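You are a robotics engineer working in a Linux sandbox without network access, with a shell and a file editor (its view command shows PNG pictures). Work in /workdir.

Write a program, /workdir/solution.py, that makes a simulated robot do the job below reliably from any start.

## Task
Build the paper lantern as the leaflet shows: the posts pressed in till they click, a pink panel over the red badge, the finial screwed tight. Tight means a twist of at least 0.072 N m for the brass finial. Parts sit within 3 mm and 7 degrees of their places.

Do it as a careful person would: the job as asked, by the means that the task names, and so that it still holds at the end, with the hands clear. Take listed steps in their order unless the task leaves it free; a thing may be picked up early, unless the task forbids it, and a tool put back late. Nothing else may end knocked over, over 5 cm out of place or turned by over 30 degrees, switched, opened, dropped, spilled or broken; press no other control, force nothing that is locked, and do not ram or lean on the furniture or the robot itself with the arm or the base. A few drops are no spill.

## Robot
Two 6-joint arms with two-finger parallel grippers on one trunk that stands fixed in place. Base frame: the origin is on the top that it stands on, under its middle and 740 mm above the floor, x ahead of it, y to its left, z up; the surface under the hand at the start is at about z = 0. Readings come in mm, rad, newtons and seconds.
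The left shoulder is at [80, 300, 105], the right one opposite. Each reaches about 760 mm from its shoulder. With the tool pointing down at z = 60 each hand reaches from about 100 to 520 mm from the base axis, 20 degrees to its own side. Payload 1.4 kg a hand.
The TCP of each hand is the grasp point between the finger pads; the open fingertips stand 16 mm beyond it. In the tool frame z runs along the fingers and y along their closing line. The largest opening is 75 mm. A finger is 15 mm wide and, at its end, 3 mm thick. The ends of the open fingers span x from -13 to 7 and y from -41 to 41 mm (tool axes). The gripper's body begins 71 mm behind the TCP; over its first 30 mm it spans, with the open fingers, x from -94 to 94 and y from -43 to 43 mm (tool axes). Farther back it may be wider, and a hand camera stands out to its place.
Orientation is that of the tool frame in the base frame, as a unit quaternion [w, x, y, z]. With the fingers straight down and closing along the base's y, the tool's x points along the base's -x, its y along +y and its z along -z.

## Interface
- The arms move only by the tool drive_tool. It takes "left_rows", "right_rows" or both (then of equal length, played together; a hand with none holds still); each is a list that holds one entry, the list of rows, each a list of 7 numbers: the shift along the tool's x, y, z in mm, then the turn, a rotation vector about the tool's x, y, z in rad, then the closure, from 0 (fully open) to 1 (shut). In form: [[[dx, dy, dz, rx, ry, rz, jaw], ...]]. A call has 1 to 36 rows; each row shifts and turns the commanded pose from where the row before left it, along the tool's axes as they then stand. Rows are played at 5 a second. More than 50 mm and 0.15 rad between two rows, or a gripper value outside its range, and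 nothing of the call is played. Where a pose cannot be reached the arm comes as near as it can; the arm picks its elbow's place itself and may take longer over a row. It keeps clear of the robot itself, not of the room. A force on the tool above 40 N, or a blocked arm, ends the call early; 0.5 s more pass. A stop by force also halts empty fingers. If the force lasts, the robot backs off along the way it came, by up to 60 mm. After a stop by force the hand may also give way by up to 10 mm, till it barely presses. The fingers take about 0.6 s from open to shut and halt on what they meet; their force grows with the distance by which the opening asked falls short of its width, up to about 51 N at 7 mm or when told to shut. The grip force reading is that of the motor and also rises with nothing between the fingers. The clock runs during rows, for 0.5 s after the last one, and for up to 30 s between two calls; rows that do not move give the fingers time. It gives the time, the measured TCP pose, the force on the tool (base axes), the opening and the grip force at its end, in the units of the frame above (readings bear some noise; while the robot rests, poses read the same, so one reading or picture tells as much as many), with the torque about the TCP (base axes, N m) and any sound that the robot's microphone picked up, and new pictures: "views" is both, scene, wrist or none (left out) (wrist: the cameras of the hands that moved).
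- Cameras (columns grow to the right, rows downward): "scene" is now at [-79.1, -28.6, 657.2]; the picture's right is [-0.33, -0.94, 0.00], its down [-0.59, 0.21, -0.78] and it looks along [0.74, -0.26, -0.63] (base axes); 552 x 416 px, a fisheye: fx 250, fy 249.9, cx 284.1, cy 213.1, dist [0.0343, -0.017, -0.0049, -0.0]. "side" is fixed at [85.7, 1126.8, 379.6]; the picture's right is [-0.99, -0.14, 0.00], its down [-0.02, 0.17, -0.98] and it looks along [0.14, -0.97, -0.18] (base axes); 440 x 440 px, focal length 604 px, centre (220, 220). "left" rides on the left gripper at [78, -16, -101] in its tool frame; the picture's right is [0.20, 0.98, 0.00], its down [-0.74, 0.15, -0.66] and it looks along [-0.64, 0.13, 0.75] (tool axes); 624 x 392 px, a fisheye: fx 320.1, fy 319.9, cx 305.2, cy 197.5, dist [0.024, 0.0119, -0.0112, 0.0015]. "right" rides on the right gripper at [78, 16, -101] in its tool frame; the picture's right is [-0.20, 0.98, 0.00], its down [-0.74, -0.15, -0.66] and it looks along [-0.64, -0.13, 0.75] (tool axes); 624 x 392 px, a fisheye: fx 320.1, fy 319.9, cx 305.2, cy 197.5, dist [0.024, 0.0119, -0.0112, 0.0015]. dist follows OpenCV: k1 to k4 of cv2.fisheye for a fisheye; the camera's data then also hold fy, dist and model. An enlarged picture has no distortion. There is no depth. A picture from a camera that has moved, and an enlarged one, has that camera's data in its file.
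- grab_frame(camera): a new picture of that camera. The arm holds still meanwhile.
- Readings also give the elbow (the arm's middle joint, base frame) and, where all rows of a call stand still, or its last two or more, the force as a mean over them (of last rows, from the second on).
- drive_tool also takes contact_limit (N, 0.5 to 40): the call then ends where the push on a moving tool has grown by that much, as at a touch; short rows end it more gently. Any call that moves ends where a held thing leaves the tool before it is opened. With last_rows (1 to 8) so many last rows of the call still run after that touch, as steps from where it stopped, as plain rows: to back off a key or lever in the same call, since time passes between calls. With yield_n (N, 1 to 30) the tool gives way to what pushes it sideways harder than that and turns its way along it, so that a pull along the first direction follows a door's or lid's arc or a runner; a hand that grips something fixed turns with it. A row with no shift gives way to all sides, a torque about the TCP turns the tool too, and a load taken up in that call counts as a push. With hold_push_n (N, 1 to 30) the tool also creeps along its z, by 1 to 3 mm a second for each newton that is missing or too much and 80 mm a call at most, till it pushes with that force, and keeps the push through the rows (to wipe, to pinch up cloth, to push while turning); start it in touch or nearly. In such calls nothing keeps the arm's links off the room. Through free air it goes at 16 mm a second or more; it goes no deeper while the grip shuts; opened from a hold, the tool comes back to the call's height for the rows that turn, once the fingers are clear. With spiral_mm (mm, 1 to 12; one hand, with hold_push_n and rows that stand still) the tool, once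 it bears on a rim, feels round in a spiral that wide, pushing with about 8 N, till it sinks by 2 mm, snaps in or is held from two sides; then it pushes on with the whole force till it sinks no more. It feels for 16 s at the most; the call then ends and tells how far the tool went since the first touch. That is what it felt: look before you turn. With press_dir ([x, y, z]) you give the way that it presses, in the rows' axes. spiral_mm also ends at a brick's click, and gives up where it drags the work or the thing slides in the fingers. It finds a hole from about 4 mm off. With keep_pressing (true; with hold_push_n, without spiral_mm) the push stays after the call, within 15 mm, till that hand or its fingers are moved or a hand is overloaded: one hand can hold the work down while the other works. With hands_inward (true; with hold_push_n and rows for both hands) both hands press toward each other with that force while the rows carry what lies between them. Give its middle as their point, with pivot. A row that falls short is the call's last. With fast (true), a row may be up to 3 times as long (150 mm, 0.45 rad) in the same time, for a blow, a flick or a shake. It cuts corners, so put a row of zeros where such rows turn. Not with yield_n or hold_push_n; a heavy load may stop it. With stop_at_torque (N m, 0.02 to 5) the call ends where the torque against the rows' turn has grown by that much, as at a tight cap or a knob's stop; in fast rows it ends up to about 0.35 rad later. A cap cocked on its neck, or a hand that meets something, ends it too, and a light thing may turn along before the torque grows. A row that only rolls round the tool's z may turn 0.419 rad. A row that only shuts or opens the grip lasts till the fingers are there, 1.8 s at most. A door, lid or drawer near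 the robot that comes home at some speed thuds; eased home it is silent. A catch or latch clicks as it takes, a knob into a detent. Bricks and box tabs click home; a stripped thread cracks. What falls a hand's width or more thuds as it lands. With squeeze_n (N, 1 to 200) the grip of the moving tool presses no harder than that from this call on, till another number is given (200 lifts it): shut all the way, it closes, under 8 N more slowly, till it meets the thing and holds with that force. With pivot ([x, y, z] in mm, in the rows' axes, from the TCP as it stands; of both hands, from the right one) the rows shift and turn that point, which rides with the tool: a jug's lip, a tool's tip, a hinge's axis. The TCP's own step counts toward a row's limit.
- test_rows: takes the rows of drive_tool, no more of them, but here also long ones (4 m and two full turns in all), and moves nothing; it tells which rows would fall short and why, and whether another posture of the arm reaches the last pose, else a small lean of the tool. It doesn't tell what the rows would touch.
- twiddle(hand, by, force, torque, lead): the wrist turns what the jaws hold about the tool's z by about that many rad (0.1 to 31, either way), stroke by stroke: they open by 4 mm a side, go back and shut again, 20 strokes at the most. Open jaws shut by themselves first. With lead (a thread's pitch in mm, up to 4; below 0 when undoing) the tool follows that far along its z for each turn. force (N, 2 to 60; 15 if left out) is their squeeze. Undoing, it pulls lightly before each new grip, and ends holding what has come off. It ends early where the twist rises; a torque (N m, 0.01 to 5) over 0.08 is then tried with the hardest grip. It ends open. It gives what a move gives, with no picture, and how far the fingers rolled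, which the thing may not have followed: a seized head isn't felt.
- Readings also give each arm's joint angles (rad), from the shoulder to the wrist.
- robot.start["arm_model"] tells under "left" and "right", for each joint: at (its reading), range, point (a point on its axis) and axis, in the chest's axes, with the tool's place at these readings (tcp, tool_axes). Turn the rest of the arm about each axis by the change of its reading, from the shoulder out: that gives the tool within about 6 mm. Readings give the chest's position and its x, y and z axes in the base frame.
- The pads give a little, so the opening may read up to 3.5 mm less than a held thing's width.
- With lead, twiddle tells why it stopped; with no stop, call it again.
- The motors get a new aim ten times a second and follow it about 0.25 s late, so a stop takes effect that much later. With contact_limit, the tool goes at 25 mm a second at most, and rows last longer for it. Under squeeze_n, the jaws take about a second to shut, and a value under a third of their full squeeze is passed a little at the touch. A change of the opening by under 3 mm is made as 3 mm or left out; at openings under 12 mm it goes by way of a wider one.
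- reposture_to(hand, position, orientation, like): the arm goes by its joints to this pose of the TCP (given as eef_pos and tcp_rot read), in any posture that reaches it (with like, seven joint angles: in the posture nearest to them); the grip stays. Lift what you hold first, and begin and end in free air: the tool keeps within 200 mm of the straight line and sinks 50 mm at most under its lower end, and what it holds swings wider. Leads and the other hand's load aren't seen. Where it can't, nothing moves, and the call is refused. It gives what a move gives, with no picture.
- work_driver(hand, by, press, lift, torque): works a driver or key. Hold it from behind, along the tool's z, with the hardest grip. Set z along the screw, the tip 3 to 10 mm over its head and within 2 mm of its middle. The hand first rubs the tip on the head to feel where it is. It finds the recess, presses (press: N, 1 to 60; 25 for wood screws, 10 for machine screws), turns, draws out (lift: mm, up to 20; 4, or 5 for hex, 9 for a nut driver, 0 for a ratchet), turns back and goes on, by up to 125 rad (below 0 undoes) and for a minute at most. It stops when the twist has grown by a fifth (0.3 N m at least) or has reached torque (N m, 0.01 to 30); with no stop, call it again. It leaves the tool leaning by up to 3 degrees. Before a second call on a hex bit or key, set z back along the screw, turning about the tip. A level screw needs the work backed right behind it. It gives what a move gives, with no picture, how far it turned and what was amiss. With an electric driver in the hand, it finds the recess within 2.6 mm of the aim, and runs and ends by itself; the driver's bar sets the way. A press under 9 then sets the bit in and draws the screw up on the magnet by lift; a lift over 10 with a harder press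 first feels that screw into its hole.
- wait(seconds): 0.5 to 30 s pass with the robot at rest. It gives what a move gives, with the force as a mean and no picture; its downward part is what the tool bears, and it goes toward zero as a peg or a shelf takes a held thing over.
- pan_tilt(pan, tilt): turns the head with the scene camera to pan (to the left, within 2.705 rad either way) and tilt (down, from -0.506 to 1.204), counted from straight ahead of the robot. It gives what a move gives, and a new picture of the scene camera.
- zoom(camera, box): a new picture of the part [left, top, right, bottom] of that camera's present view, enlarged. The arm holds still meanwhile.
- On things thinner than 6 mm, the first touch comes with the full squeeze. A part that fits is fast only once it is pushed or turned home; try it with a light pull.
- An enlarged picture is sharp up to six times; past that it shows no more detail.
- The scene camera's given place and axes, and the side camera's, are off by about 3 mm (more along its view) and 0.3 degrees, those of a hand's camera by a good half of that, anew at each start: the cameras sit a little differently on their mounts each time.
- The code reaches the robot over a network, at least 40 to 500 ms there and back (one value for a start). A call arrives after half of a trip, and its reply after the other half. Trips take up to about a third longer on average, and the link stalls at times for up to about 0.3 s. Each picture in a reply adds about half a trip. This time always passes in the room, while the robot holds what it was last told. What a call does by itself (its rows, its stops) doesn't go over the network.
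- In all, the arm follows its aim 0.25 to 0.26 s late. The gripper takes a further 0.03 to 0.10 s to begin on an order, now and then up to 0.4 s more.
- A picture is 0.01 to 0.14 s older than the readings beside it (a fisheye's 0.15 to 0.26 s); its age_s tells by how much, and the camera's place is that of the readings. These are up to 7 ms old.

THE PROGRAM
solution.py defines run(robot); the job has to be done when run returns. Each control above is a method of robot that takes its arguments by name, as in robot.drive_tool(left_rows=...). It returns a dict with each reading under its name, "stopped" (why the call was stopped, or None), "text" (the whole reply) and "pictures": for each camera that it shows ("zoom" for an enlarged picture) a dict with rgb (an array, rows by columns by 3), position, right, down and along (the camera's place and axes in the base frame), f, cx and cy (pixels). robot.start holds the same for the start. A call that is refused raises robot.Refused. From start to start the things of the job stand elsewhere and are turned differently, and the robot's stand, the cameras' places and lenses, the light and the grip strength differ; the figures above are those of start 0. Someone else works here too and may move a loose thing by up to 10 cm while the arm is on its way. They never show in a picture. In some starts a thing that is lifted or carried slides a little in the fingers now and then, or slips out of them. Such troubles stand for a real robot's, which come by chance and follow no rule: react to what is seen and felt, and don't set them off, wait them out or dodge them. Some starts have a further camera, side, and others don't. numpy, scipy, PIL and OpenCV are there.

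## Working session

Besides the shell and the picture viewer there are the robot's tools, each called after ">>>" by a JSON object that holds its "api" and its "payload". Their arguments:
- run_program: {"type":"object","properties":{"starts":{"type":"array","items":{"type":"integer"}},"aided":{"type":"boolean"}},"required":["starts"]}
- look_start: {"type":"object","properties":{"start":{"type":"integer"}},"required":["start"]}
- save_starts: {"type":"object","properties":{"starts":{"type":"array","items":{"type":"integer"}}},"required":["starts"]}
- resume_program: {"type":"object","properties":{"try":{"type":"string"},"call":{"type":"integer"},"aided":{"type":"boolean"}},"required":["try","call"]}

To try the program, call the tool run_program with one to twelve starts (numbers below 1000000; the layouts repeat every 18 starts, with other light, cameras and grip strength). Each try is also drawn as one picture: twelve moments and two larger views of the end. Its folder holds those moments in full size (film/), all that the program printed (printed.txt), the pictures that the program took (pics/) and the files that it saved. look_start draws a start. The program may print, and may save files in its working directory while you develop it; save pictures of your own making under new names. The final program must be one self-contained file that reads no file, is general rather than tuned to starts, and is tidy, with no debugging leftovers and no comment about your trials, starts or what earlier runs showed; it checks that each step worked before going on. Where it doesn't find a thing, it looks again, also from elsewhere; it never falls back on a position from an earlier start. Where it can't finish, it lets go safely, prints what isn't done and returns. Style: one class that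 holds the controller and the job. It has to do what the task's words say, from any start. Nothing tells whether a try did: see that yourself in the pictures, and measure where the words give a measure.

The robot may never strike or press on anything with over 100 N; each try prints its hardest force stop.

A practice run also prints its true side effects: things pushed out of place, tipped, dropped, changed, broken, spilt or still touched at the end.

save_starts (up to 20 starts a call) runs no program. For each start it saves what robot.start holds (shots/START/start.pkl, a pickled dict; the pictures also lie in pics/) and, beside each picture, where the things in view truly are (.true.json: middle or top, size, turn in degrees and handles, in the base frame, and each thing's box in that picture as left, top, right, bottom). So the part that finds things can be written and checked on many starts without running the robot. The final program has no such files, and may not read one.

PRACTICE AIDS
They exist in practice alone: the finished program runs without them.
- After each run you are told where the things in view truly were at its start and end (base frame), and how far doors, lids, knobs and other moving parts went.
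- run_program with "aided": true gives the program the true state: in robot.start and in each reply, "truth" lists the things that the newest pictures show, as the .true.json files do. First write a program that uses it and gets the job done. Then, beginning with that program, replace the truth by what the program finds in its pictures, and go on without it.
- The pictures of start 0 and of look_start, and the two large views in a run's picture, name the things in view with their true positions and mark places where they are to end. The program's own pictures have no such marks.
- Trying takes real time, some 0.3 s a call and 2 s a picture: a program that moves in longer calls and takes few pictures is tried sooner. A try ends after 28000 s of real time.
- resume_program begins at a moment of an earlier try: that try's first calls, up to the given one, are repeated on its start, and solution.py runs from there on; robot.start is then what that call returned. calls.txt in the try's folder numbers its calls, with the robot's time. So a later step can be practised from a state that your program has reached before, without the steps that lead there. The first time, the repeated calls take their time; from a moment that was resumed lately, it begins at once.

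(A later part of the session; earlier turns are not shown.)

```bash
cd /workdir && cat src/a_*.py src/b_*.py src/c_*.py
```

```text
"""Builds the paper lantern of the leaflet with two soft arms.

Lengths are in mm, angles in rad, poses are 4x4 matrices. The parts are found by
fitting their outlines to the pictures. One Kalman filter holds the parts' poses
together with the errors of the arms and the cameras.
"""
from contextlib import suppress
from types import SimpleNamespace as Record

import cv2
import numpy as np
from scipy.sparse.csgraph import dijkstra
from scipy.spatial import ConvexHull
from scipy.spatial.transform import Rotation

DEG = np.pi / 180
UP = np.array([0., 0., 1.])
CORNERS = [(1, 1), (-1, 1), (-1, -1), (1, -1)]


# ---------------------------------------------------------------- poses

def pose(place=(0, 0, 0), turn=(0, 0, 0)):
    """The pose with this place and this rotation vector."""
    T = np.eye(4)
    T[:3, :3] = cv2.Rodrigues(np.array(turn, float))[0]
    T[:3, 3] = place
    return T


def spin(axis, angle):
    """Turns about the x, y or z axis (0, 1, 2), for any array of angles."""
    i, j = (axis + 1) % 3, (axis + 2) % 3
    T = np.zeros(np.shape(angle) + (4, 4))
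    T[..., axis, axis] = T[..., 3, 3] = 1
    T[..., i, i] = T[..., j, j] = np.cos(angle)
    T[..., j, i] = np.sin(angle)
    T[..., i, j] = -np.sin(angle)
    return T


def turns(count):
    """So many equal turns about z."""
    return spin(2, np.arange(count) * 2 * np.pi / count)


def raised(height):
    return pose((0, 0, height))


def inv(T):
    return np.linalg.inv(T)


def apply(T, points):
    return np.asarray(points, float) @ np.swapaxes(T[..., :3, :3], -1, -2) + (
        T[..., None, :3, 3] if T.ndim > 2 else T[:3, 3])


def nudge(x):
    return pose(x[:3], x[3:])


def gap(A, B):
    """The shift and rotation vector that lead from A to B, in A's axes."""
    D = inv(A) @ B
    return np.r_[D[:3, 3], Rotation.from_matrix(D[:3, :3]).as_rotvec()]


def adjoint(T):
    """Takes a small nudge in T's axes to a twist about the origin of T's parent."""
    R = T[:3, :3]
    return np.block([[R, np.cross(T[:3, 3], R.T).T], [np.zeros((3, 3)), R]])


def between(A, B, share):
    return A @ nudge(gap(A, B) * share)


def length(v):
    return np.linalg.norm(v, axis=-1)


def unit(v):
    return v / np.maximum(length(v), 1e-9)[..., None]


def heading(T):
    return np.arctan2(T[1, 0], T[0, 0])


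def lean(T):
    return np.arccos(np.clip(T[2, 2], -1, 1))


def wrap(angle, period=2 * np.pi):
    return (angle + period / 2) % period - period / 2


def tool_turn(azimuth, tilt):
    """Fingers closing level, pointing down and tilted toward the azimuth."""
    return spin(2, azimuth) @ spin(1, np.pi - tilt)


# ---------------------------------------------------------------- the arms

ARM_FOOT = {'left': pose((60, 300, 0)), 'right': pose((60, -300, 0))}
CHAIN = [(2, raised(0)), (1, pose((20, 0, 105))), (1, raised(264)),
         (1, pose((-60, 0, 245))), (0, raised(74)), (2, raised(0))]
FLANGE_TO_TCP = pose((44, 0, 166.25))
JOINT_LOW = np.array([-2.3, -1.5, 0.4, -1.53, -1.45, -2.05])
JOINT_HIGH = np.array([2.3, 2.0, 3.0, 1.53, 1.45, 2.05])
LINK_WEIGHTS = [(1, 1.47, (0, 0, 132)), (2, .98, (-54, 0, 121)), (3, .47, (-54, 0, 58)),
                (4, .4, (0, 0, 3)), (5, .75, (0, 0, 70))]
JOINT_PLAY = np.array([2.8, 0, 0, 0, 1.5, .7]) * 1e-3
JOINT_SAG = np.array([0, .55, 1.8, 4.5, 18, 0]) * 1e-3      # rad per N m
JOINT_LAG = np.array([4, 8, 8.5, 8, 8, 6]) * 1e-3           # what friction takes of a command
SLACK = np.array([1.6, .7, .7, .9, 1., .8]) * 1e-3          # what stays unknown after a move
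JOINT_STIFFNESS = np.array([60, 60, 60, 10, 10, 10])        # N m per rad
LENS = {'left': np.array([78., -16, -101]), 'right': np.array([78., 16, -101])}


def links(foot, q):
    """The frames of the six links and of the tool, for any array of postures."""
    T, frames = foot, []
    for k, (axis, offset) in enumerate(CHAIN):
        T = T @ offset @ spin(axis, q[..., k])
        frames.append(T)
    return frames + [T @ FLANGE_TO_TCP]


def tool_at(foot, q):
    return links(foot, q)[-1]


def joints_for(foot, T):
    """The posture for each tool pose, NaN where it is out of reach."""
    T = inv(foot) @ T
    wrist = (T @ inv(FLANGE_TO_TCP))[..., :3, 3]
    swing = np.arctan2(wrist[..., 1], wrist[..., 0])
    R = spin(2, -swing) @ T
    across = -np.arcsin(np.clip(R[..., 1, 2], -1, 1))
    pitch = wrap(np.arctan2(R[..., 0, 2], R[..., 2, 2]) - 2) + 2
    R = spin(0, -across) @ spin(1, -pitch) @ R
    out = length(wrist[..., :2]) - 20 - 74 * np.sin(pitch)
    high = wrist[..., 2] - 105 - 74 * np.cos(pitch)
    upper, lower = 264, np.hypot(245, 60)
    cosine = (out ** 2 + high ** 2 - upper ** 2 - lower ** 2) / (2 * upper * lower)
    bend = np.arccos(np.where(abs(cosine) < 1, cosine, np.nan))
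    shoulder = np.arctan2(out, high) - np.arctan2(
        lower * np.sin(bend), upper + lower * np.cos(bend))
    elbow = bend + np.arctan2(60, 245)
    return np.stack([swing, shoulder, elbow, pitch - shoulder - elbow, across,
                     np.arctan2(R[..., 1, 0], R[..., 0, 0])], -1)


def joint_room(q):
    """How far each posture is from the nearest joint limit."""
    return np.nan_to_num(np.minimum(q - JOINT_LOW, JOINT_HIGH - q).min(-1), nan=-1)


def joint_twists(foot, q):
    """For each joint, the twist (as in adjoint) that its turn gives the tool."""
    return np.array([adjoint(T)[:, 3 + axis] for T, (axis, _) in zip(links(foot, q), CHAIN)]).T


def weight_torques(q):
    """The torque in N m that the arm's own weight puts on each joint."""
    frames = links(np.eye(4), q)
    torques, mass, moment = np.zeros(np.shape(q)), 0, 0
    for k, kilos, middle in LINK_WEIGHTS[::-1]:
        T = frames[k]
        mass += kilos
        moment = moment + kilos * (T[..., :3, :3] @ middle + T[..., :3, 3])
        torque = np.cross(moment - mass * T[..., :3, 3], -9.81e-3 * UP)
        torques[..., k] = (torque * T[..., :3, CHAIN[k][0]]).sum(-1)
    return torques


LINK_BALLS = [
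    np.array([(0, 0, 45, 55), (20, 0, 105, 58)]),
    np.linspace((0, 0, 50, 40), (0, 0, 264, 46), 6),
    np.r_[[(x, y, 0, 42) for x in (0, -45) for y in (-22, 22)],
          np.linspace((-55, 0, 25, 50), (-60, 0, 200, 36), 6), [(-60, 0, 245, 44)]],
    np.array([(-25, 0, 35, 38), (-62, 0, 74, 36), (-25, 0, 74, 34)]),
    np.linspace((0, 0, 0, 34), (0, 0, 62, 33), 4),
]
HAND_BULK = np.array([(-44, 0, -60, 75), (-10, 0, -15, 50), (30, 0, -115, 25), (85, 0, -110, 38)])


def finger_outline(z):
    """From x, to x and thickness of a finger at this z of the tool."""
    stations = [-58, -45, -25, 0, 16]
    return (np.interp(z, stations, [-90, -68, -42, -15, -4]),
            np.interp(z, stations, [8, 8, 7, 6, 5]),
            np.interp(z, stations, [26, 21, 12, 6, 3]))


def hand_balls(side, opening):
    """Balls (x, y, z, radius) in the tool frame that cover the gripper."""
    balls = [(x, y, -75, 12) for x in np.linspace(-84, 0, 6) for y in np.linspace(-34, 34, 5)]
    balls += [(*(LENS[side] + (10, 0, -10)), 19)]
    balls += list(np.linspace((-5, 0, -120, 8), (65, LENS[side][1], -112, 8), 5))
    for z in (14.5, 11, 7, 2, -4, -11, -19, -28, -38, -50):
        back, front, thick = finger_outline(z)
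        r = thick / 2
        for x in np.linspace(back + r, front - r, 3 + int((front - back) / 25)):
            balls += [(x, sign * (opening / 2 + r), z, r) for sign in (-1, 1)]
    return np.array(balls)


def body_balls(foot, q, hand):
    """Middles (postures, balls, 3) and radii of the balls that cover an arm."""
    frames = links(foot, np.atleast_2d(q))
    groups = list(zip(frames, LINK_BALLS)) + [(frames[-1], hand)]
    return (np.concatenate([apply(T, balls[:, :3]) for T, balls in groups], 1),
            np.concatenate([balls[:, 3] for _, balls in groups]))


def distance_to_block(points, T, half):
    excess = abs(apply(inv(T), points)) - half
    return length(np.maximum(excess, 0)) + np.minimum(excess.max(-1), 0)




# ---------------------------------------------------------------- the parts' shapes

def box(x0, x1, y0, y1, z0, z1):
    return [(x, y, z) for x in (x0, x1) for y in (y0, y1) for z in (z0, z1)]


def ring(radius, z, x=0, y=0, sides=24):
    return [(x + radius * np.cos(a), y + radius * np.sin(a), z)
            for a in np.arange(sides) * 2 * np.pi / sides]


def square(half, z, x=0, y=0):
    return [(x + half * a, y + half * b, z) for a, b in CORNERS]


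def lathe(*profile, sides=24):
    return [p for radius, z in profile for p in ring(radius, z, sides=sides)]


def fourfold(points):
    return [apply(spin(2, k * np.pi / 2), points) for k in range(4)]


def make_shape(solids, marks=(), step=1.5, glossy=False):
    """A union of convex solids, with points along its edges and its flat marks.

    Of a glossy one, only the silhouette and the marks show clearly.
    """
    planes, edges = [], []
    for k, corners in enumerate(solids):
        hull = ConvexHull(np.array(corners, float))
        planes.append(np.unique(hull.equations.round(5), axis=0))
        for i, triangle in enumerate(hull.simplices):
            for c, j in enumerate(hull.neighbors[i]):
                n1, n2 = hull.equations[i, :3], hull.equations[j, :3]
                if j > i and n1 @ n2 < 0.9999:
                    edges.append((*hull.points[np.delete(triangle, c)], n1, n2, k))
    for corners, normal in marks:
        corners = np.array(corners, float)
        edges += [(a, b, normal, normal, -1) for a, b in zip(corners, np.roll(corners, -1, 0))]
    rows = []
    for a, b, n1, n2, k in edges:
        n = max(1, round(length(b - a) / step))
        rows += [np.r_[a + (b - a) * (i + .5) / n, unit(b - a), n1, n2, k, length(b - a) / n]
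                 for i in range(n)]
    rows = np.array(rows)
    for k, faces in enumerate(planes):
        buried = (rows[:, :3] @ faces[:, :3].T + faces[:, 3]).max(1) < 0.03
        rows = rows[~(buried & (rows[:, 12] != k) & (rows[:, 12] >= 0))]
    corners = np.concatenate(solids)
    low, high = corners.min(0), corners.max(0)
    return Record(points=rows[:, :3], tangent=rows[:, 3:6], n1=rows[:, 6:9], n2=rows[:, 9:12],
                  mark=rows[:, 12] < 0, step=rows[:, 13], planes=planes, solids=solids,
                  glossy=glossy, middle=(low + high) / 2, half=(high - low) / 2)


def joined(pieces):
    """One shape from several, each with its pose."""
    def turned(field):
        return np.concatenate([getattr(shape, field) @ T[:3, :3].T for shape, T in pieces])

    points = np.concatenate([apply(T, shape.points) for shape, T in pieces])
    low, high = points.min(0), points.max(0)
    return Record(points=points, tangent=turned('tangent'), n1=turned('n1'), n2=turned('n2'),
                  mark=np.concatenate([shape.mark for shape, _ in pieces]),
                  step=np.concatenate([shape.step for shape, _ in pieces]),
                  planes=[faces @ inv(T) for shape, T in pieces for faces in shape.planes],
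                  glossy=False, middle=(low + high) / 2, half=(high - low) / 2)


def block(x, y, z0, z1, at=(0, 0)):
    """A box for keeping clear of: its pose and its half sizes."""
    return pose((*at, (z0 + z1) / 2)), np.array([x, y, (z1 - z0) / 2])


def ground(point):
    """What a part rests on at this point, as a box."""
    return block(250, 250, -20, point[2], point[:2])


def fill_with_balls(blocks):
    balls = []
    for T, half in blocks:
        pitch = np.clip(half.min(), 7, 12)
        spans = [np.linspace(-1, 1, int(np.ceil(h / pitch))) * max(h - pitch * .7, 0) for h in half]
        middles = apply(T, np.stack(np.meshgrid(*spans), -1).reshape(-1, 3))
        balls.append(np.c_[middles, np.full(len(middles), min(pitch, half.min() + 2))])
    return np.concatenate(balls)


RACK_PLACES = (-105, -35, 35, 105)


def make_kinds():
    """Each kind of part: its shape with z up from its foot, its bulk and its symmetry."""
    def kind(shape, blocks, ways, faint=0., plain=None):
        return Record(shape=shape, plain=plain or shape, blocks=blocks,
                      balls=fill_with_balls(blocks), ways=ways, faint=faint)

    column = [(x, y, z) for z, inner in ((10, 1.8), (117, 1.8), (122, 4.2))
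              for x in (inner, 9) for y in (inner, 9)]
    tenon = square(4, 0) + square(5, 1) + square(5, 10)
    pin = lathe((4, 122), (4, 126.5), (2.6, 129), sides=12)
    frame_side = [(x * a, a, z) for a in (34, 54) for x in (-1, 1) for z in (0, 8)]
    arch = [(25.7 * np.cos(a), 78 + 23.4 * np.sin(a)) for a in np.linspace(0, np.pi, 13)]
    leaf = np.array([(19.2, 34.1), (7.3, 31), (1.1, 20.8), (13.5, 23.7)])
    prints = [arch + [(-25.7, 10.6), (25.7, 10.6)]]
    prints += [leaf * [way, 1] + [0, z] for way in (-1, 1) for z in (0, 17.7)]
    kit = [box(-150, 150, -48, 192, 0, 8)]
    for x in RACK_PLACES:
        kit += [box(x - 9, x + 9, -9, 9, 22, 134), box(x + 1, x + 3, 74.5, 149.5, 26, 118)]
    eaves = fourfold([(58.5, -58.5, 4.9), (58.5, 58.5, 4.9)])
    return {
        'kit': kind(make_shape(kit, step=3), [block(150, 120, 0, 141, (0, 72))], 1),
        'base': kind(make_shape(
            [box(-56, 56, -56, 56, 0, 26)],
            [(square(5.36, 26, 43 * a, 43 * b), UP) for a, b in CORNERS] + [(ring(20.15, 26), UP)]),
            [block(56, 56, 0, 26)], 1),
        'light': kind(make_shape(
            [lathe((18, 0), (19, 1), (19, 26), (18.6, 26.8), (17.8, 27.2), sides=32),
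             lathe((2.7, 27.2), (5.1, 35.3), (.6, 47), sides=12)], step=1),
            [block(18, 18, 0, 27), block(5, 5, 27, 47)], 24),
        'post': kind(make_shape(
            fourfold(column) + [box(-4, 4, -4, 4, 10, 122), tenon, pin], step=1),
            [block(9, 9, 0, 122), block(4, 4, 122, 129)], 4,
            plain=make_shape([box(-9, 9, -9, 9, 10, 122), tenon, pin], step=2)),
        'panel': kind(make_shape(
            [box(-37.5, 37.5, -1, 1, 0, 110)],
            [([(x, y, z) for x, z in mark], (0, y, 0)) for y in (-1, 1) for mark in prints], step=2),
            [block(37.5, 1, 0, 110)], 2),
        'frame': kind(make_shape(
            fourfold(frame_side) + [box(-34, 34, -8, 8, 0, 19.4),
                                    lathe((3, 19.4), (3, 60), (1.8, 62), sides=12)],
            [(ring(4.9, 8, 43 * a, 43 * b, 16), UP) for a, b in CORNERS]),
            [block(54, 10, 0, 8, (0, y)) for y in (-44, 44)]
            + [block(10, 34, 0, 8, (x, 0)) for x in (-44, 44)]
            + [block(34, 8, 0, 19.4), block(3, 3, 19.4, 62)], 2),
        'roof': kind(make_shape(
            [square(58.5, 0) + square(58.5, 7.6) + square(14, 41), square(13.8, 40) + square(13.8, 51)],
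            [(ring(4, 51, sides=16), UP)] + [(e, unit(e.mean(0) * [1, 1, 0])) for e in eaves]),
            [block(58.5, 58.5, 0, 11), block(45, 45, 11, 21), block(30, 30, 21, 32),
             block(13.8, 13.8, 32, 51)], 4),
        'finial': kind(make_shape(
            [lathe((12, 0), (12, 12.2), (5.1, 15.2)),
             lathe((5.1, 15.2), (7, 20), (7.4, 22.6), (1.9, 30.2))],
            [(ring(3.2, 0, sides=16), -UP)], step=.8, glossy=True),
            [block(11, 11, 0, 13), block(7, 7, 13, 30)], 24, faint=.08),
    }


def looks(tints, radius, spot, stances, high, lean):
    """How a loose part is found.

    tints: the low and high ends of its colours; radius: how far these spread round a spot of
    its frame; stances: the height of that spot, a lean and headings in degrees; high and
    lean: how far it may be off these.
    """
    poses = [raised(z) @ spin(2, angle * DEG) @ spin(1, tip * DEG) @ pose(-np.array(spot))
             for z, tip, angles in stances for angle in angles]
    return Record(tints=tints, radius=radius, height=stances[0][0], stances=np.array(poses),
                  doubt=np.array([5, 5, high, lean, lean, .08]))


GREY = [(-.3, .12, .15), (1.3, .36, .42)]
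PINK = [(-1, -.6, .14), (.5, -.1, .6)]
GREEN = [(-1, .27, -.12), (.5, .58, .17)]
RED = [(-1.6, -1.4, -.2), (.6, -.2, .7)]
BROWN = [(-1.8, -.2, .1), (-.15, .16, .34)]
TEAL = [(-1.2, .58, .15), (.7, 1.2, .55)]
BRASS = [(-2.2, -.4, -1.8), (1, .3, -.24)]
LOOKS = {
    'base': looks([GREY], 50, (0, 0, 24), [(24, 0, range(-42, 46, 6))], .3, .003),
    'kit': looks([PINK, GREEN], 110, (0, 112, 80), [(80, 0, range(0, 360, 4))], .3, .003),
    'frame': looks([BROWN], 50, (0, 0, 8), [(13, 0, range(0, 180, 6))], 4, .04),
    'roof': looks([TEAL], 50, (0, 0, 20), [(25, 0, range(0, 90, 6))], 4, .03),
    'light': looks([GREY], 17, (0, 0, 20), [(24, 0, [0]), (25, 17, range(0, 360, 45))], 4, .1),
    'finial': looks([BRASS], 12, (0, 0, 11),
                    [(16, 90, range(0, 360, 15)), (15, 114, range(0, 360, 15)), (15, 0, [0])], 4, .08),
}


def holding(spots, sides, tilts, opening, width, squeeze, lift, entry, within, press=0,
            leeway=((0, 0),), back=50, free=2):
    """How a kind of part is handled.

    spots: ways to grip it, best first: a height on its axis, the x and z in the tool frame
    where that point then lies, and how far over its seat it is let go; sides: from how many
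    sides; tilts: the best, least and most tilt of the tool in degrees; opening: of the jaws
    round it; width: what they then read; squeeze: in N; lift: what frees it from where it
    stands; entry: how far over its seat it first meets the lantern; within: how well it is
    aimed; press: with how many N it is set down; leeway: heights over its seat and the
    degrees it may lean there; back: how far the hand stands back before and after; free: the
    least room round the fingers.
    """
    return Record(**locals())


HOLDS = {
    'light': holding([(20, 0, 9, 1.5)], 24, (8, -8, 44), 58, 37, 20, 30, 12, 1.2, free=0),
    'post': holding([(z, 0, 0, 0) for z in (88, 98, 108)], 4, (8, -8, 56), 40, 17, 200, 28, 10, .9),
    'panel': holding([(110, -9, -12, 3), (110, -16, -25, 5), (110, -22, -37, 10), (110, -28, -48, 19)],
                     2, (20, -4, 64), 24, 2, 35, 32, 112, 1.3,
                     leeway=((20, 0), (60, 1.5), (80, 3), (97, 6), (118, 13))),
    'frame': holding([(38, 0, 3, 0)], 24, (12, -8, 48), 30, 5, 200, 25, 7, 1.2, press=3,
                     leeway=((3, 0), (13, 3))),
    'handle': holding([(z, 0, 0, 0) for z in (45, 60, 75)], 4, (48, 20, 60), 40, 17, 200, 0, 0, 1),
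    'roof': holding([(46, 0, 11, 0)], 4, (16, 0, 56), 48, 27, 200, 25, 60, 1.2, press=3,
                    leeway=((14, 0), (66, 8)), back=35),
    'finial': holding([(10.5, -2, 10, 0)], 24, (16, 16, 48), 36, 23, 25, 25, 8, .8, back=40, free=-1),
}
HOVER = 6
SEATED = [.6, .6, .8, .008, .008, .015]     # the play of a part on its seat
CANT = 9 * DEG
HARD = 75           # the cost of a plan that leaves an arm too little room
FEELING = [(0, 0), (0, 0), (1, 0), (-1, 0), (0, 1), (0, -1), (1.5, 1), (-1.5, -1), (1.5, -1), (-1.5, 1)]

BOARD = 8           # the top of the board that the roof lies on
ROD_TOP = 8         # over the roof
PITCH = 1           # of the rod's thread
TIGHT = .072        # N m
STEPS = [
    ('light', [raised(14)]),
    ('post', [pose((43 * a, 43 * b, 16)) for a, b in CORNERS]),
    ('pink panel', [turn @ pose((0, -43, 26)) for turn in turns(4)[::2]]),
    ('green panel', [turn @ pose((0, -43, 26)) for turn in turns(4)[1::2]]),
    ('frame', [raised(138)]),
    ('roof', [raised(141)]),
]
```

```bash
cd /workdir && cat src/d_*.py src/e_*.py src/f_*.py
```

```text
# ---------------------------------------------------------------- outlines in pictures

FINEST = np.array([.08, .08, .08, .0012, .0012, .0012])     # no fit is trusted beyond this


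def camera_pose(picture):
    axes = np.array([picture['right'], picture['down'], picture['along']]).T
    return pose(picture['position'], Rotation.from_matrix(axes).as_rotvec())


def project(picture, points):
    """The pixels of points given in the camera's frame."""
    if 'dist' in picture:
        radius = np.maximum(length(points[..., :2]), 1e-9)
        angle = np.arctan2(radius, points[..., 2])
        scale = angle * np.polyval([*picture['dist'][::-1], 1], np.minimum(angle ** 2, 2)) / radius
    else:
        scale = 1 / np.maximum(points[..., 2], 1e-3)
    focal = [picture['f'], picture.get('fy', picture['f'])]
    return points[..., :2] * scale[..., None] * focal + [picture['cx'] - .5, picture['cy'] - .5]


def in_picture(picture, pixels, border=3):
    size = np.array(picture['rgb'].shape[1::-1])
    return ((pixels > border) & (pixels < size - 1 - border)).all(-1)


def behind_shape(points, shape, T, margin):
    """Which points of the camera's frame the shape at pose T hides."""
    eye = inv(T)[:3, 3]
    rays = apply(inv(T), points) - eye
    hidden = np.zeros(len(points), bool)
    for faces in shape.planes:
        slope = rays @ faces[:, :3].T
        slope = np.where(abs(slope) < 1e-9, 1e-9, slope)
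        cross = -(faces[:, :3] @ eye + faces[:, 3] - margin) / slope
        enter = np.where(slope < 0, cross, 0).max(1, initial=0)
        hidden |= enter < np.where(slope > 0, cross, 1).min(1, initial=1)
    return hidden


def behind_balls(points, middles, radii):
    """Which points of the camera's frame the balls hide."""
    along = unit(points) @ middles.T
    aside = (middles ** 2).sum(1) - along ** 2
    return ((aside < radii ** 2) & (along > 0) & (along < length(points)[:, None] + radii / 2)).any(1)


def outline(picture, shape, T, hides, most=400):
    """The points of the shape's outline and creases that the picture should show."""
    sight = unit(inv(T)[:3, 3] - shape.points)
    a, b = (sight * shape.n1).sum(1), (sight * shape.n2).sum(1)
    rim = a * b < 0
    crease = np.minimum(a, b) > np.where(shape.mark, .2, .12)
    crease &= ((shape.n1 * shape.n2).sum(1) < 0.8) | shape.mark
    index = np.flatnonzero(rim | crease)
    index = index[in_picture(picture, project(picture, apply(T, shape.points[index])))]
    stride = max(1, len(index) // most)
    index = index[::stride]
    points = apply(T, shape.points[index])
    free = ~behind_shape(points, shape, T, -0.15) & ~hides(points)
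    index, points = index[free], points[free]
    pixels = project(picture, points)

    def in_pixels(direction):
        return (project(picture, points + 0.1 * direction[index] @ T[:3, :3].T) - pixels) * 10

    along = in_pixels(shape.tangent)
    normal = unit(along[:, ::-1] * [1, -1])
    normal[(normal * in_pixels(shape.n1 + shape.n2)).sum(1) < 0] *= -1
    rim, mark, size = rim[index], shape.mark[index], length(along) * shape.step[index] * stride
    if shape.glossy:
        beyond = 2 * (points + unit(shape.n1 + shape.n2)[index] @ T[:3, :3].T)
        rim &= ~behind_shape(beyond, shape, T, 0)
        size *= np.where(rim | mark, 1.3, .3)
    return Record(points=shape.points[index], pixels=pixels, normal=normal, rim=rim,
                  firm=rim | mark, size=size)


def smoothed(picture):
    if 'smooth' not in picture:
        picture['smooth'] = cv2.GaussianBlur(
            np.sqrt(picture['rgb'].astype(np.float32) + 4) * 16, (0, 0), 0.8)
    return picture['smooth']


def edge_offsets(picture, line, reach):
    """For each outline point, how far off the likeliest edge lies, and its strength."""
    steps = np.arange(-reach - 2, reach + 2.25, 0.5)
    tangent = line.normal[:, ::-1] * [-1, 1]
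    profile = 0
    for aside in (-1.5, 0, 1.5):
        at = ((line.pixels + aside * tangent)[:, None]
              + steps[:, None] * line.normal[:, None]).astype(np.float32)
        profile += cv2.remap(smoothed(picture), at[..., 0], at[..., 1], cv2.INTER_LINEAR,
                             borderMode=cv2.BORDER_REPLICATE) / 3
    slope = length(profile[:, 4:] - profile[:, :-4]) / 2
    before, here, after, steps = slope[:, :-2], slope[:, 1:-1], slope[:, 2:], steps[3:-3]
    merit = ((here >= before) & (here > after)) * here / (here + 6) * np.exp(-(steps / reach) ** 2)
    best = np.arange(len(merit)), merit.argmax(1)
    bend = np.minimum(before[best] - 2 * here[best] + after[best], -1e-6)
    offset = steps[best[1]] + 0.25 * np.clip((before[best] - after[best]) / bend, -2, 2)
    return offset, here[best] * (merit[best] > 0)


def pixel_slopes(picture, T, points):
    """How the points' pixels move with a nudge of the pose: (points, 2, 6)."""
    pixels = project(picture, apply(T, points))
    return np.stack([(project(picture, apply(T @ nudge(x), points)) - pixels) / x.sum()
                     for x in np.diag([.02] * 3 + [2e-4] * 3)], -1)


def best_shift(picture, line, reach):
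    """The shift in pixels that lays the outline on the most edges, and how well it then lies."""
    coarse = max(1, int(reach / 25))
    slopes = picture.setdefault('slopes', {})
    if coarse not in slopes:
        image = cv2.resize(cv2.GaussianBlur(smoothed(picture), (0, 0), .6 * coarse + .4), None,
                           fx=1 / coarse, fy=1 / coarse, interpolation=cv2.INTER_AREA)
        slopes[coarse] = [
            np.pad(cv2.Sobel(image, cv2.CV_32F, *way) / 8, ((54, 54), (54, 54), (0, 0)))
            for way in ((1, 0), (0, 1))]
    dx, dy = slopes[coarse]
    r, merit, total = int(reach / coarse) + 1, 0, 0
    for i in np.linspace(0, len(line.pixels) - 1, min(150, len(line.pixels))).astype(int):
        x, y = np.round((line.pixels[i] + .5) / coarse - .5).astype(int) + 54
        window = np.s_[y - r:y + r + 1, x - r:x + r + 1]
        slope = length(dx[window] * line.normal[i, 0] + dy[window] * line.normal[i, 1])
        merit += slope / (slope + 6) * line.size[i]
        total += line.size[i]
    shift = np.array(np.unravel_index(merit.argmax(), merit.shape))[::-1] - r
    return shift * coarse, merit.max() / total


def slide_onto_edges(picture, shape, T, spread, hides, reach):
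    """Moves a pose within its spread so that its outline shifts onto the most edges."""
    line = outline(picture, shape, T, hides)
    if len(line.size) < 12:
        return T, 0
    slope = pixel_slopes(picture, T, line.points).mean(0)
    shift, merit = best_shift(picture, line, min(reach, 200))
    return T @ nudge(spread @ slope.T @ np.linalg.solve(slope @ spread @ slope.T, shift)), merit


def fit_from(picture, shape, T, expected, spread, hides, reaches):
    """Pulls the outline at pose T onto the edges. Returns None if too little of it shows."""
    prior = np.zeros((7, 7))
    prior[:6, :6] = inv(spread)
    scale = picture['f'] / length(apply(T, shape.middle))
    prior[6, 6] = 1 / (0.2 + 0.08 * scale + .5 * shape.glossy) ** 2
    tolerance = max(1, .35 * scale)
    for reach in np.maximum(reaches, 2 * tolerance):
        line = outline(picture, shape, T, hides)
        if len(line.size) < 12:
            return None
        offset, strength = edge_offsets(picture, line, reach)
        J = np.c_[np.einsum('ni,nik->nk', line.normal, pixel_slopes(picture, T, line.points)),
                  line.rim]
        trust = np.minimum(line.size, 12) / 6 * (strength / (strength + 4)) ** 2 * (strength > 1)
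        x, away = np.zeros(7), np.r_[gap(expected, T), 0]
        for k in range(6):
            weight = trust / (1 + ((offset - J @ x) / max(.5, reach / (2 + k))) ** 2) ** 2
            H = J.T @ (J * weight[:, None])
            x = np.linalg.solve(H + prior, J.T @ (weight * offset) - prior @ away)
        T = T @ nudge(x[:6])
    miss = offset - J @ x
    pull = J.T @ (weight * miss) - prior[6] * x[6]
    H[6, 6] += prior[6, 6]
    swell = H[:6, 6] / H[6, 6]
    counted = line.size * np.where(line.firm, 1, .3)
    matched = np.exp(-(miss / tolerance) ** 2) * np.clip(strength / 2 - .4, 0, 1)
    return Record(T=T, information=H[:6, :6] - np.outer(swell, H[6, :6]),
                  pull=pull[:6] - swell * pull[6], score=counted @ matched / counted.sum(),
                  shown=counted.sum(), line=line, miss=miss)


def fit_outline(picture, shape, expected, spread, hides, tries=6):
    """The best fit of the shape near its expected pose in the camera's frame."""
    line = outline(picture, shape, expected, hides)
    if len(line.size) < 12:
        return None
    slopes = pixel_slopes(picture, expected, line.points)
    doubt = np.sqrt(np.einsum('nik,kl,nil->n', slopes, spread, slopes).mean())
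    reaches = [r for r in (14, 9, 6) if r < 3 * doubt + 3] + [4, 2.5, 2]
    draws = np.random.default_rng(0).multivariate_normal(np.zeros(6), spread, tries)
    draws[0] = 0
    best = None
    for k, draw in enumerate(draws):
        T = expected @ nudge(draw)
        if doubt > 5 or k:
            T = slide_onto_edges(picture, shape, T, spread, hides, 2.5 * doubt + 3)[0]
        fit = fit_from(picture, shape, T, expected, spread, hides, reaches)
        if fit:
            away = gap(expected, fit.T)
            fit.surprise = away @ np.linalg.solve(spread, away)
            fit.merit = fit.score - 0.004 * fit.surprise
            if not best or fit.merit > best.merit:
                best = fit
        if best and best.merit > 0.88 - 0.02 * k:
            break
    return best




def tints_of(picture):
    """The log of brightness, green over red and blue over green, less those of the table's wood."""
    if 'tints' not in picture:
        logs = np.log(cv2.GaussianBlur(picture['rgb'].astype(np.float32), (0, 0), 1) + 4)
        image = logs @ np.array([[1 / 3, -1, 0], [1 / 3, 1, -1], [1 / 3, 0, 1]])
        samples, wood = image[::4, ::4].reshape(-1, 3), np.array([4.7, -.28, -.35])
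        for _ in range(3):
            near = samples[(abs(samples - wood) < [1, .16, .16]).all(1)]
            wood = np.median(near, 0) if len(near) > 200 else wood
        picture['tints'] = (image - wood).astype(np.float32)
    return picture['tints']


def tinted(picture, pixels, tints):
    """Which of the pixels lie between the low and the high end of one of the tints."""
    shown = in_picture(picture, pixels)
    x, y = np.moveaxis(np.round(pixels * shown[..., None]).astype(int), -1, 0)
    tint = tints_of(picture)[y, x]
    return shown & np.any([((tint > low) & (tint < high)).all(-1) for low, high in tints], 0)


def hole_shows(picture, T):
    """1 if the finial at pose T shows its dark hole, -1 if it should and does not, else 0."""
    pixels = project(picture, apply(T, ring(1.5, 0, sides=8) + ring(7.5, 0, sides=8)))
    if unit(inv(T)[:3, 3])[2] > -.5 or not in_picture(picture, pixels).all():
        return 0
    x, y = np.round(pixels).astype(int).T
    light = tints_of(picture)[y, x, 0]
    return 1 if light[:8].mean() < light[8:].min() - .5 else -1


def suited(picture, kind):
    """The picture in which to fit a part: brass shows by its colour, not its gleam and shadow."""
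    if kind != 'finial':
        return picture
    if 'brass' not in picture:
        red, _, blue = np.moveaxis(smoothed(picture), -1, 0)
        yellow = np.clip(tints_of(picture)[..., 2], -.5, .1)
        image = np.dstack([yellow * 100, np.minimum(blue, 170) * .2, np.minimum(red, 125) * .6])
        picture['brass'] = {**picture, 'smooth': image, 'slopes': {}}
    return picture['brass']
# ---------------------------------------------------------------- the controller and the job

class Setback(Exception):
    """A step did not go as planned. The weight tells how much patience that takes."""

    def __init__(self, text, weight=1):
        super().__init__(text)
        self.weight = weight


class LanternBuilder:

    def __init__(self, robot):
        self.robot = robot
        self.random = np.random.default_rng(1)
        self.kinds = make_kinds()
        self.covariance = np.zeros((0, 0))
        self.nodes, self.parts, self.lost, self.hints, self.arms = {}, {}, {}, {}, {}
        self.racks, self.spare, self.strokes = [], None, None
        self.badge_seen, self.shifted, self.tight, self.heard = False, False, False, ''
        start = robot.start
        self.right_bound, self.left_bound = start['right_eef_pos'][1] - 135, None
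        self.wide_view = start['pictures']['scene']
        self.head = camera_pose(self.wide_view)
        self.add_node('scene', 'head', np.eye(4), [3, 3, 6, .006, .006, .006])
        self.add_node('close-up', None, np.eye(4), np.zeros(6))
        for side in ARM_FOOT:
            self.add_arm(side, start)

    # ------------------------------------------------------------ what is where

    def add_states(self, deviations):
        n = len(self.covariance)
        self.covariance = np.pad(self.covariance, (0, len(deviations)))
        self.covariance[n:, n:] = np.diag(np.square(deviations))
        return slice(n, n + len(deviations))

    def add_node(self, name, parent, local, deviations):
        self.nodes[name] = Record(name=name, parent=parent, local=local,
                                  states=self.add_states(deviations))
        return self.nodes[name]

    def add_arm(self, side, start):
        """An arm truly stands off its readings by its foot, joint offsets, sag and slack."""
        read = self.read_pose(start, side)
        mount = inv(read) @ camera_pose(start['pictures'][side])
        arm = self.arms[side] = Record(
            side=side, aim=read, q=joints_for(ARM_FOOT[side], read), mount=mount,
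            width=start[side + '_width'], jaw=1 - min(start[side + '_width'] / 75, 1),
            force=np.zeros(3), load=None, way=np.zeros(6), trim=np.zeros(6), missed=np.zeros(6),
            calibrated=False, aside=np.zeros(2), hold=None,
            offset=np.zeros(6), sag=JOINT_SAG.copy(), slack=np.zeros(6),
            foot=self.add_node(side + ' foot', None, ARM_FOOT[side], [10, 10, 10, .01, .025, .005]),
            offset_states=self.add_states([.03, .025, .025, .05, .035, .045]),
            sag_states=self.add_states(JOINT_SAG * .4 + 2e-4),
            slack_states=self.add_states(SLACK))
        self.add_node(side + ' camera', side, mount, [1.5, 1.5, 2, .004, .004, .004])
        read_q = arm.q
        for swing in (-.8, 0, .8):
            for rest in ((0, 1.8, 1.3), (.7, 1.1, 1.1)):
                arm.q = np.array([swing, *rest, 0, 0])
                T, twists = self.frame(side)
                error = gap(T, tool_at(ARM_FOOT[side], arm.q))
                trust = np.diag([1 / 12 ** 2] * 3 + [0] * 3)
                self.correct(adjoint(inv(T)) @ twists, trust, trust @ error)
        arm.q = read_q

    @staticmethod
    def read_pose(reply, side):
        w, x, y, z = reply[side + '_tcp_rot']
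        return pose(reply[side + '_eef_pos'], Rotation.from_quat([x, y, z, w]).as_rotvec())

    @staticmethod
    def misreading(arm, q):
        return arm.offset + arm.sag * weight_torques(q)

    def posture(self, arm):
        return arm.q + self.misreading(arm, arm.q) + arm.slack

    def where(self, name):
        if name is None:
            return np.eye(4)
        if name == 'head':
            return self.head
        if name in self.arms:
            return tool_at(self.arms[name].foot.local, self.posture(self.arms[name]))
        return self.where(self.nodes[name].parent) @ self.nodes[name].local

    def frame(self, name):
        """The pose of a hand, camera or part, and its twist for each state's error."""
        T = self.where(name)
        if name in (None, 'head'):
            return T, np.zeros((6, len(self.covariance)))
        if name in self.arms:
            arm = self.arms[name]
            twists = self.frame(arm.foot.name)[1]
            joints = joint_twists(arm.foot.local, self.posture(arm))
            twists[:, arm.offset_states] = twists[:, arm.slack_states] = joints
            twists[:, arm.sag_states] = joints * weight_torques(arm.q)
        else:
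            twists = self.frame(self.nodes[name].parent)[1]
            twists[:, self.nodes[name].states] = adjoint(T)
        return T, twists

    def relation(self, seer, name):
        """The pose of one thing in another's frame, and its nudge for each state's error."""
        (A, seer_twists), (B, twists) = self.frame(seer), self.frame(name)
        return inv(A) @ B, adjoint(inv(B)) @ (twists - seer_twists)

    def correct(self, slopes, information, pull):
        """The Kalman step for a measurement in information form."""
        cross = self.covariance @ slopes.T
        gain = cross @ inv(np.eye(len(pull)) + information @ slopes @ cross)
        self.covariance -= gain @ information @ cross.T
        self.covariance = (self.covariance + self.covariance.T) / 2
        step = gain @ pull
        for node in self.nodes.values():
            node.local = node.local @ nudge(step[node.states])
        for arm in self.arms.values():
            arm.offset = arm.offset + step[arm.offset_states]
            arm.sag = arm.sag + step[arm.sag_states]
            arm.slack = arm.slack + step[arm.slack_states]

    def snapshot(self):
        records = [*self.nodes.values(), *self.arms.values()]
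        return self.covariance.copy(), [(record, dict(vars(record))) for record in records]

    def rewind(self, snapshot):
        self.covariance = snapshot[0].copy()
        for record, fields in snapshot[1]:
            vars(record).update(fields)

    def rests_on(self, name, height, support=None, level=.003):
        """Takes it as known that a part stands upright at this height of a part or the table."""
        T, slopes = self.relation(support, name)
        error = gap(T, pose((*T[:2, 3], height), (0, 0, heading(T))))
        trust = np.diag([0, 0, 1 / .15 ** 2, 1 / level ** 2, 1 / level ** 2, 0])
        self.correct(slopes, trust, trust @ error)

    def doubt(self, node, deviations, axes=np.eye(4)):
        """Adds doubt to a node's pose; the deviations are in the given frame of its parent."""
        A = adjoint(inv(node.local) @ axes)
        self.covariance[node.states, node.states] += A @ np.diag(np.square(deviations)) @ A.T

    def attach(self, node, parent, local, deviations, axes=None):
        """Starts a node's pose afresh. Its doubt is in the parent's axes unless given."""
        node.parent, node.local = parent, local
        self.covariance[node.states] = self.covariance[:, node.states] = 0
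        self.doubt(node, deviations, pose(local[:3, 3]) if axes is None else axes)

    def add_part(self, name, kind, local, deviations, parent=None):
        part = self.nodes.get(name) or self.add_node(name, parent, local, np.zeros(6))
        part.kind, part.sort, part.buried, part.seat = kind, kind, -20, None
        self.parts[name] = part
        self.attach(part, parent, local, deviations)
        return part

    def lose(self, part):
        """Takes a part out of the estimate and notes where it was last."""
        self.lost[part.name] = self.middle(part.name)
        self.attach(part, None, self.where(part.name), np.zeros(6))
        del self.parts[part.name]
        for arm in self.arms.values():
            if arm.load is part:
                arm.load = None

    def take_posture(self, arm, read):
        """Takes a new reading. The joints' play takes up the first of any move."""
        q = joints_for(ARM_FOOT[arm.side], read)
        moved, arm.q = q - arm.q, q
        keep = np.exp(-max(abs(moved).max() - .0015, 0) / np.where(JOINT_PLAY > 0, .012, .4))
        arm.slack = np.where(JOINT_PLAY > 0, np.clip(arm.slack - moved, -JOINT_PLAY - 1e-3 * keep,
                                                     JOINT_PLAY + 1e-3 * keep), arm.slack * keep)
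        self.covariance[arm.slack_states] *= keep[:, None]
        self.covariance[:, arm.slack_states] *= keep
        self.covariance[arm.slack_states, arm.slack_states] += np.diag((1 - keep ** 2) * SLACK ** 2)

    def take(self, reply):
        for side, arm in self.arms.items():
            if side + '_eef_pos' in reply:
                self.take_posture(arm, self.read_pose(reply, side))
                arm.width = reply[side + '_width']
                arm.force = np.array(reply.get(side + '_mean force', reply[side + '_contact_force']))
        self.heard += reply['text']
        return reply

    # ------------------------------------------------------------ looking

    def turn_head(self, point):
        ahead = point - self.head[:3, 3]
        reply = self.robot.pan_tilt(pan=float(np.arctan2(ahead[1], ahead[0])),
                                    tilt=float(min(np.arctan2(-ahead[2], length(ahead[:2])), 1.2)))
        self.wide_view = self.take(reply)['pictures']['scene']

    def enlarge(self, camera, view, point, radius):
        seen = apply(inv(camera_pose(view)), point)
        size = np.array(view['rgb'].shape[1::-1])
        half = np.clip(view['f'] * radius / length(seen), size[0] / 14, size[1] / 2 - 1)
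        middle = np.clip(project(view, seen), half, size - half)
        corners = [int(v) for v in (*(middle - half), *(middle + half))]
        return self.robot.zoom(camera=camera, box=corners)['pictures']['zoom']

    def snap(self, camera, point=None, radius=0):
        """A picture from the head or a hand; with a radius it is enlarged round the point."""
        if camera == 'scene':
            if unit(apply(inv(camera_pose(self.wide_view)), point))[2] < np.cos(.5):
                self.turn_head(point)
            return self.recall({**self.enlarge(camera, self.wide_view, point, radius), 'node': 'scene'})
        arm, node = self.arms[camera], camera + ' camera'
        view = {**self.take(self.robot.grab_frame(camera=camera))['pictures'][camera], 'node': node}
        self.take_posture(arm, camera_pose(view) @ inv(arm.mount))
        if not radius:
            return view
        picture = self.enlarge(camera, view, apply(camera_pose(view) @ inv(self.where(node)), point), radius)
        self.attach(self.nodes['close-up'], node, inv(camera_pose(view)) @ camera_pose(picture), np.zeros(6))
        return {**picture, 'node': 'close-up'}

    def recall(self, picture):
        """Takes the head to be turned as it was for this picture."""
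        if picture['node'] == 'scene':
            self.head = camera_pose(picture)
        return picture

    def shape_of(self, name):
        """The shape of a part or a kind of part; the base's includes all that sits on it."""
        shape = self.kinds[self.parts[name].kind if name in self.parts else name].shape
        seated = [(self.kinds[part.kind].plain, part.local)
                  for part in self.parts.values() if part.parent == name == 'base']
        return joined([(shape, np.eye(4))] + seated) if seated else shape

    def hider(self, camera, name):
        """A test for which points of the camera's frame are hidden by all but the named shape."""
        C = self.where(camera)
        balls = []
        for side, arm in self.arms.items():
            middles, radii = body_balls(arm.foot.local, self.posture(arm), hand_balls(side, arm.width))
            middles = apply(inv(C), middles[0])
            outside = length(middles) > radii + 12
            balls.append((middles[outside], radii[outside] + (2.5 if arm.calibrated else 8)))
        middles, radii = (np.concatenate(v) for v in zip(*balls))
        others = [(self.kinds[part.kind].plain, inv(C) @ self.where(part.name))
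                  for part in self.parts.values()
                  if part.name != name and not part.parent == name == 'base']
        buried = self.parts[name].buried if name in self.parts else -20

        def hides(points):
            hidden = behind_balls(points, middles, radii) | (apply(C, points)[:, 2] < buried - 1)
            for shape, T in others:
                if behind_balls(points, apply(T, [shape.middle]), length(shape.half[None]) * 2).any():
                    hidden |= behind_shape(points, shape, T, 0.6)
            return hidden
        return hides

    def fit_part(self, picture, name, tries):
        """The best fit of a part within the present doubt, or None if too little of it shows."""
        kind = self.parts[name].kind
        expected, slopes = self.relation(picture['node'], name)
        spread = slopes @ self.covariance @ slopes.T + np.diag(2 * FINEST) ** 2
        fit = fit_outline(suited(picture, kind), self.shape_of(name), expected, spread,
                          self.hider(picture['node'], name), tries)
        return fit if fit and fit.shown >= 90 else None

    def measure(self, picture, name, least=0.55, tries=5):
        """Fits a part in the picture and, if it is there, corrects the whole estimate.

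        Returns whether it is there, or None if the picture cannot tell.
        """
        kind, fit = self.parts[name].kind, self.fit_part(picture, name, tries)
        if not fit:
            return None
        if fit.score < least - self.kinds[kind].faint or fit.surprise > 60:
            return False
        expected, slopes = self.relation(picture['node'], name)
        away = gap(expected, fit.T)
        floor = FINEST + .04 * np.repeat(length(away.reshape(2, 3)), 3)
        if kind == 'panel' and abs(unit(inv(fit.T)[:3, 3] - 55 * UP)[1]) < .2:
            floor += [3, 0, 3, 0, .04, 0]
        soften = inv(np.eye(6) + fit.information * floor ** 2)
        self.correct(slopes, soften @ fit.information, soften @ (fit.pull + fit.information @ away))
        return True

    def measure_movable(self, pictures, part, deviations, axes):
        """Measures a part that may have moved by so much. Returns what each measurement tells.

        It has moved if it then fits clearly better, and no worse in any of the pictures.
        """
        def attempt(first):
            order = [first] + [k for k in range(len(pictures)) if k != first]
            seen = [self.measure(pictures[k], part.name, tries=8 if k == first else 3) for k in order]
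            fits = [self.fit_part(picture, part.name, 1) for picture in pictures]
            return Record(seen=seen, estimate=self.snapshot(),
                          scores=np.array([max(fit.score, .45) if fit else np.nan for fit in fits]))

        before = self.snapshot()
        best = near = attempt(0)
        margin = .13 if any(near.seen) else .05
        for first in np.flatnonzero(near.scores < .88):
            if (1 - np.nan_to_num(near.scores, nan=1)).sum() > .2:
                self.rewind(before)
                self.doubt(part, deviations, axes)
                moved = attempt(first)
                gains = np.nan_to_num(moved.scores - near.scores)
                if gains.sum() > margin and gains.min() > -.04:
                    best, margin = moved, gains.sum()
        self.rewind(best.estimate)
        return best.seen

    def middle(self, name):
        return apply(self.where(name), self.kinds[self.parts[name].kind].shape.middle)
```

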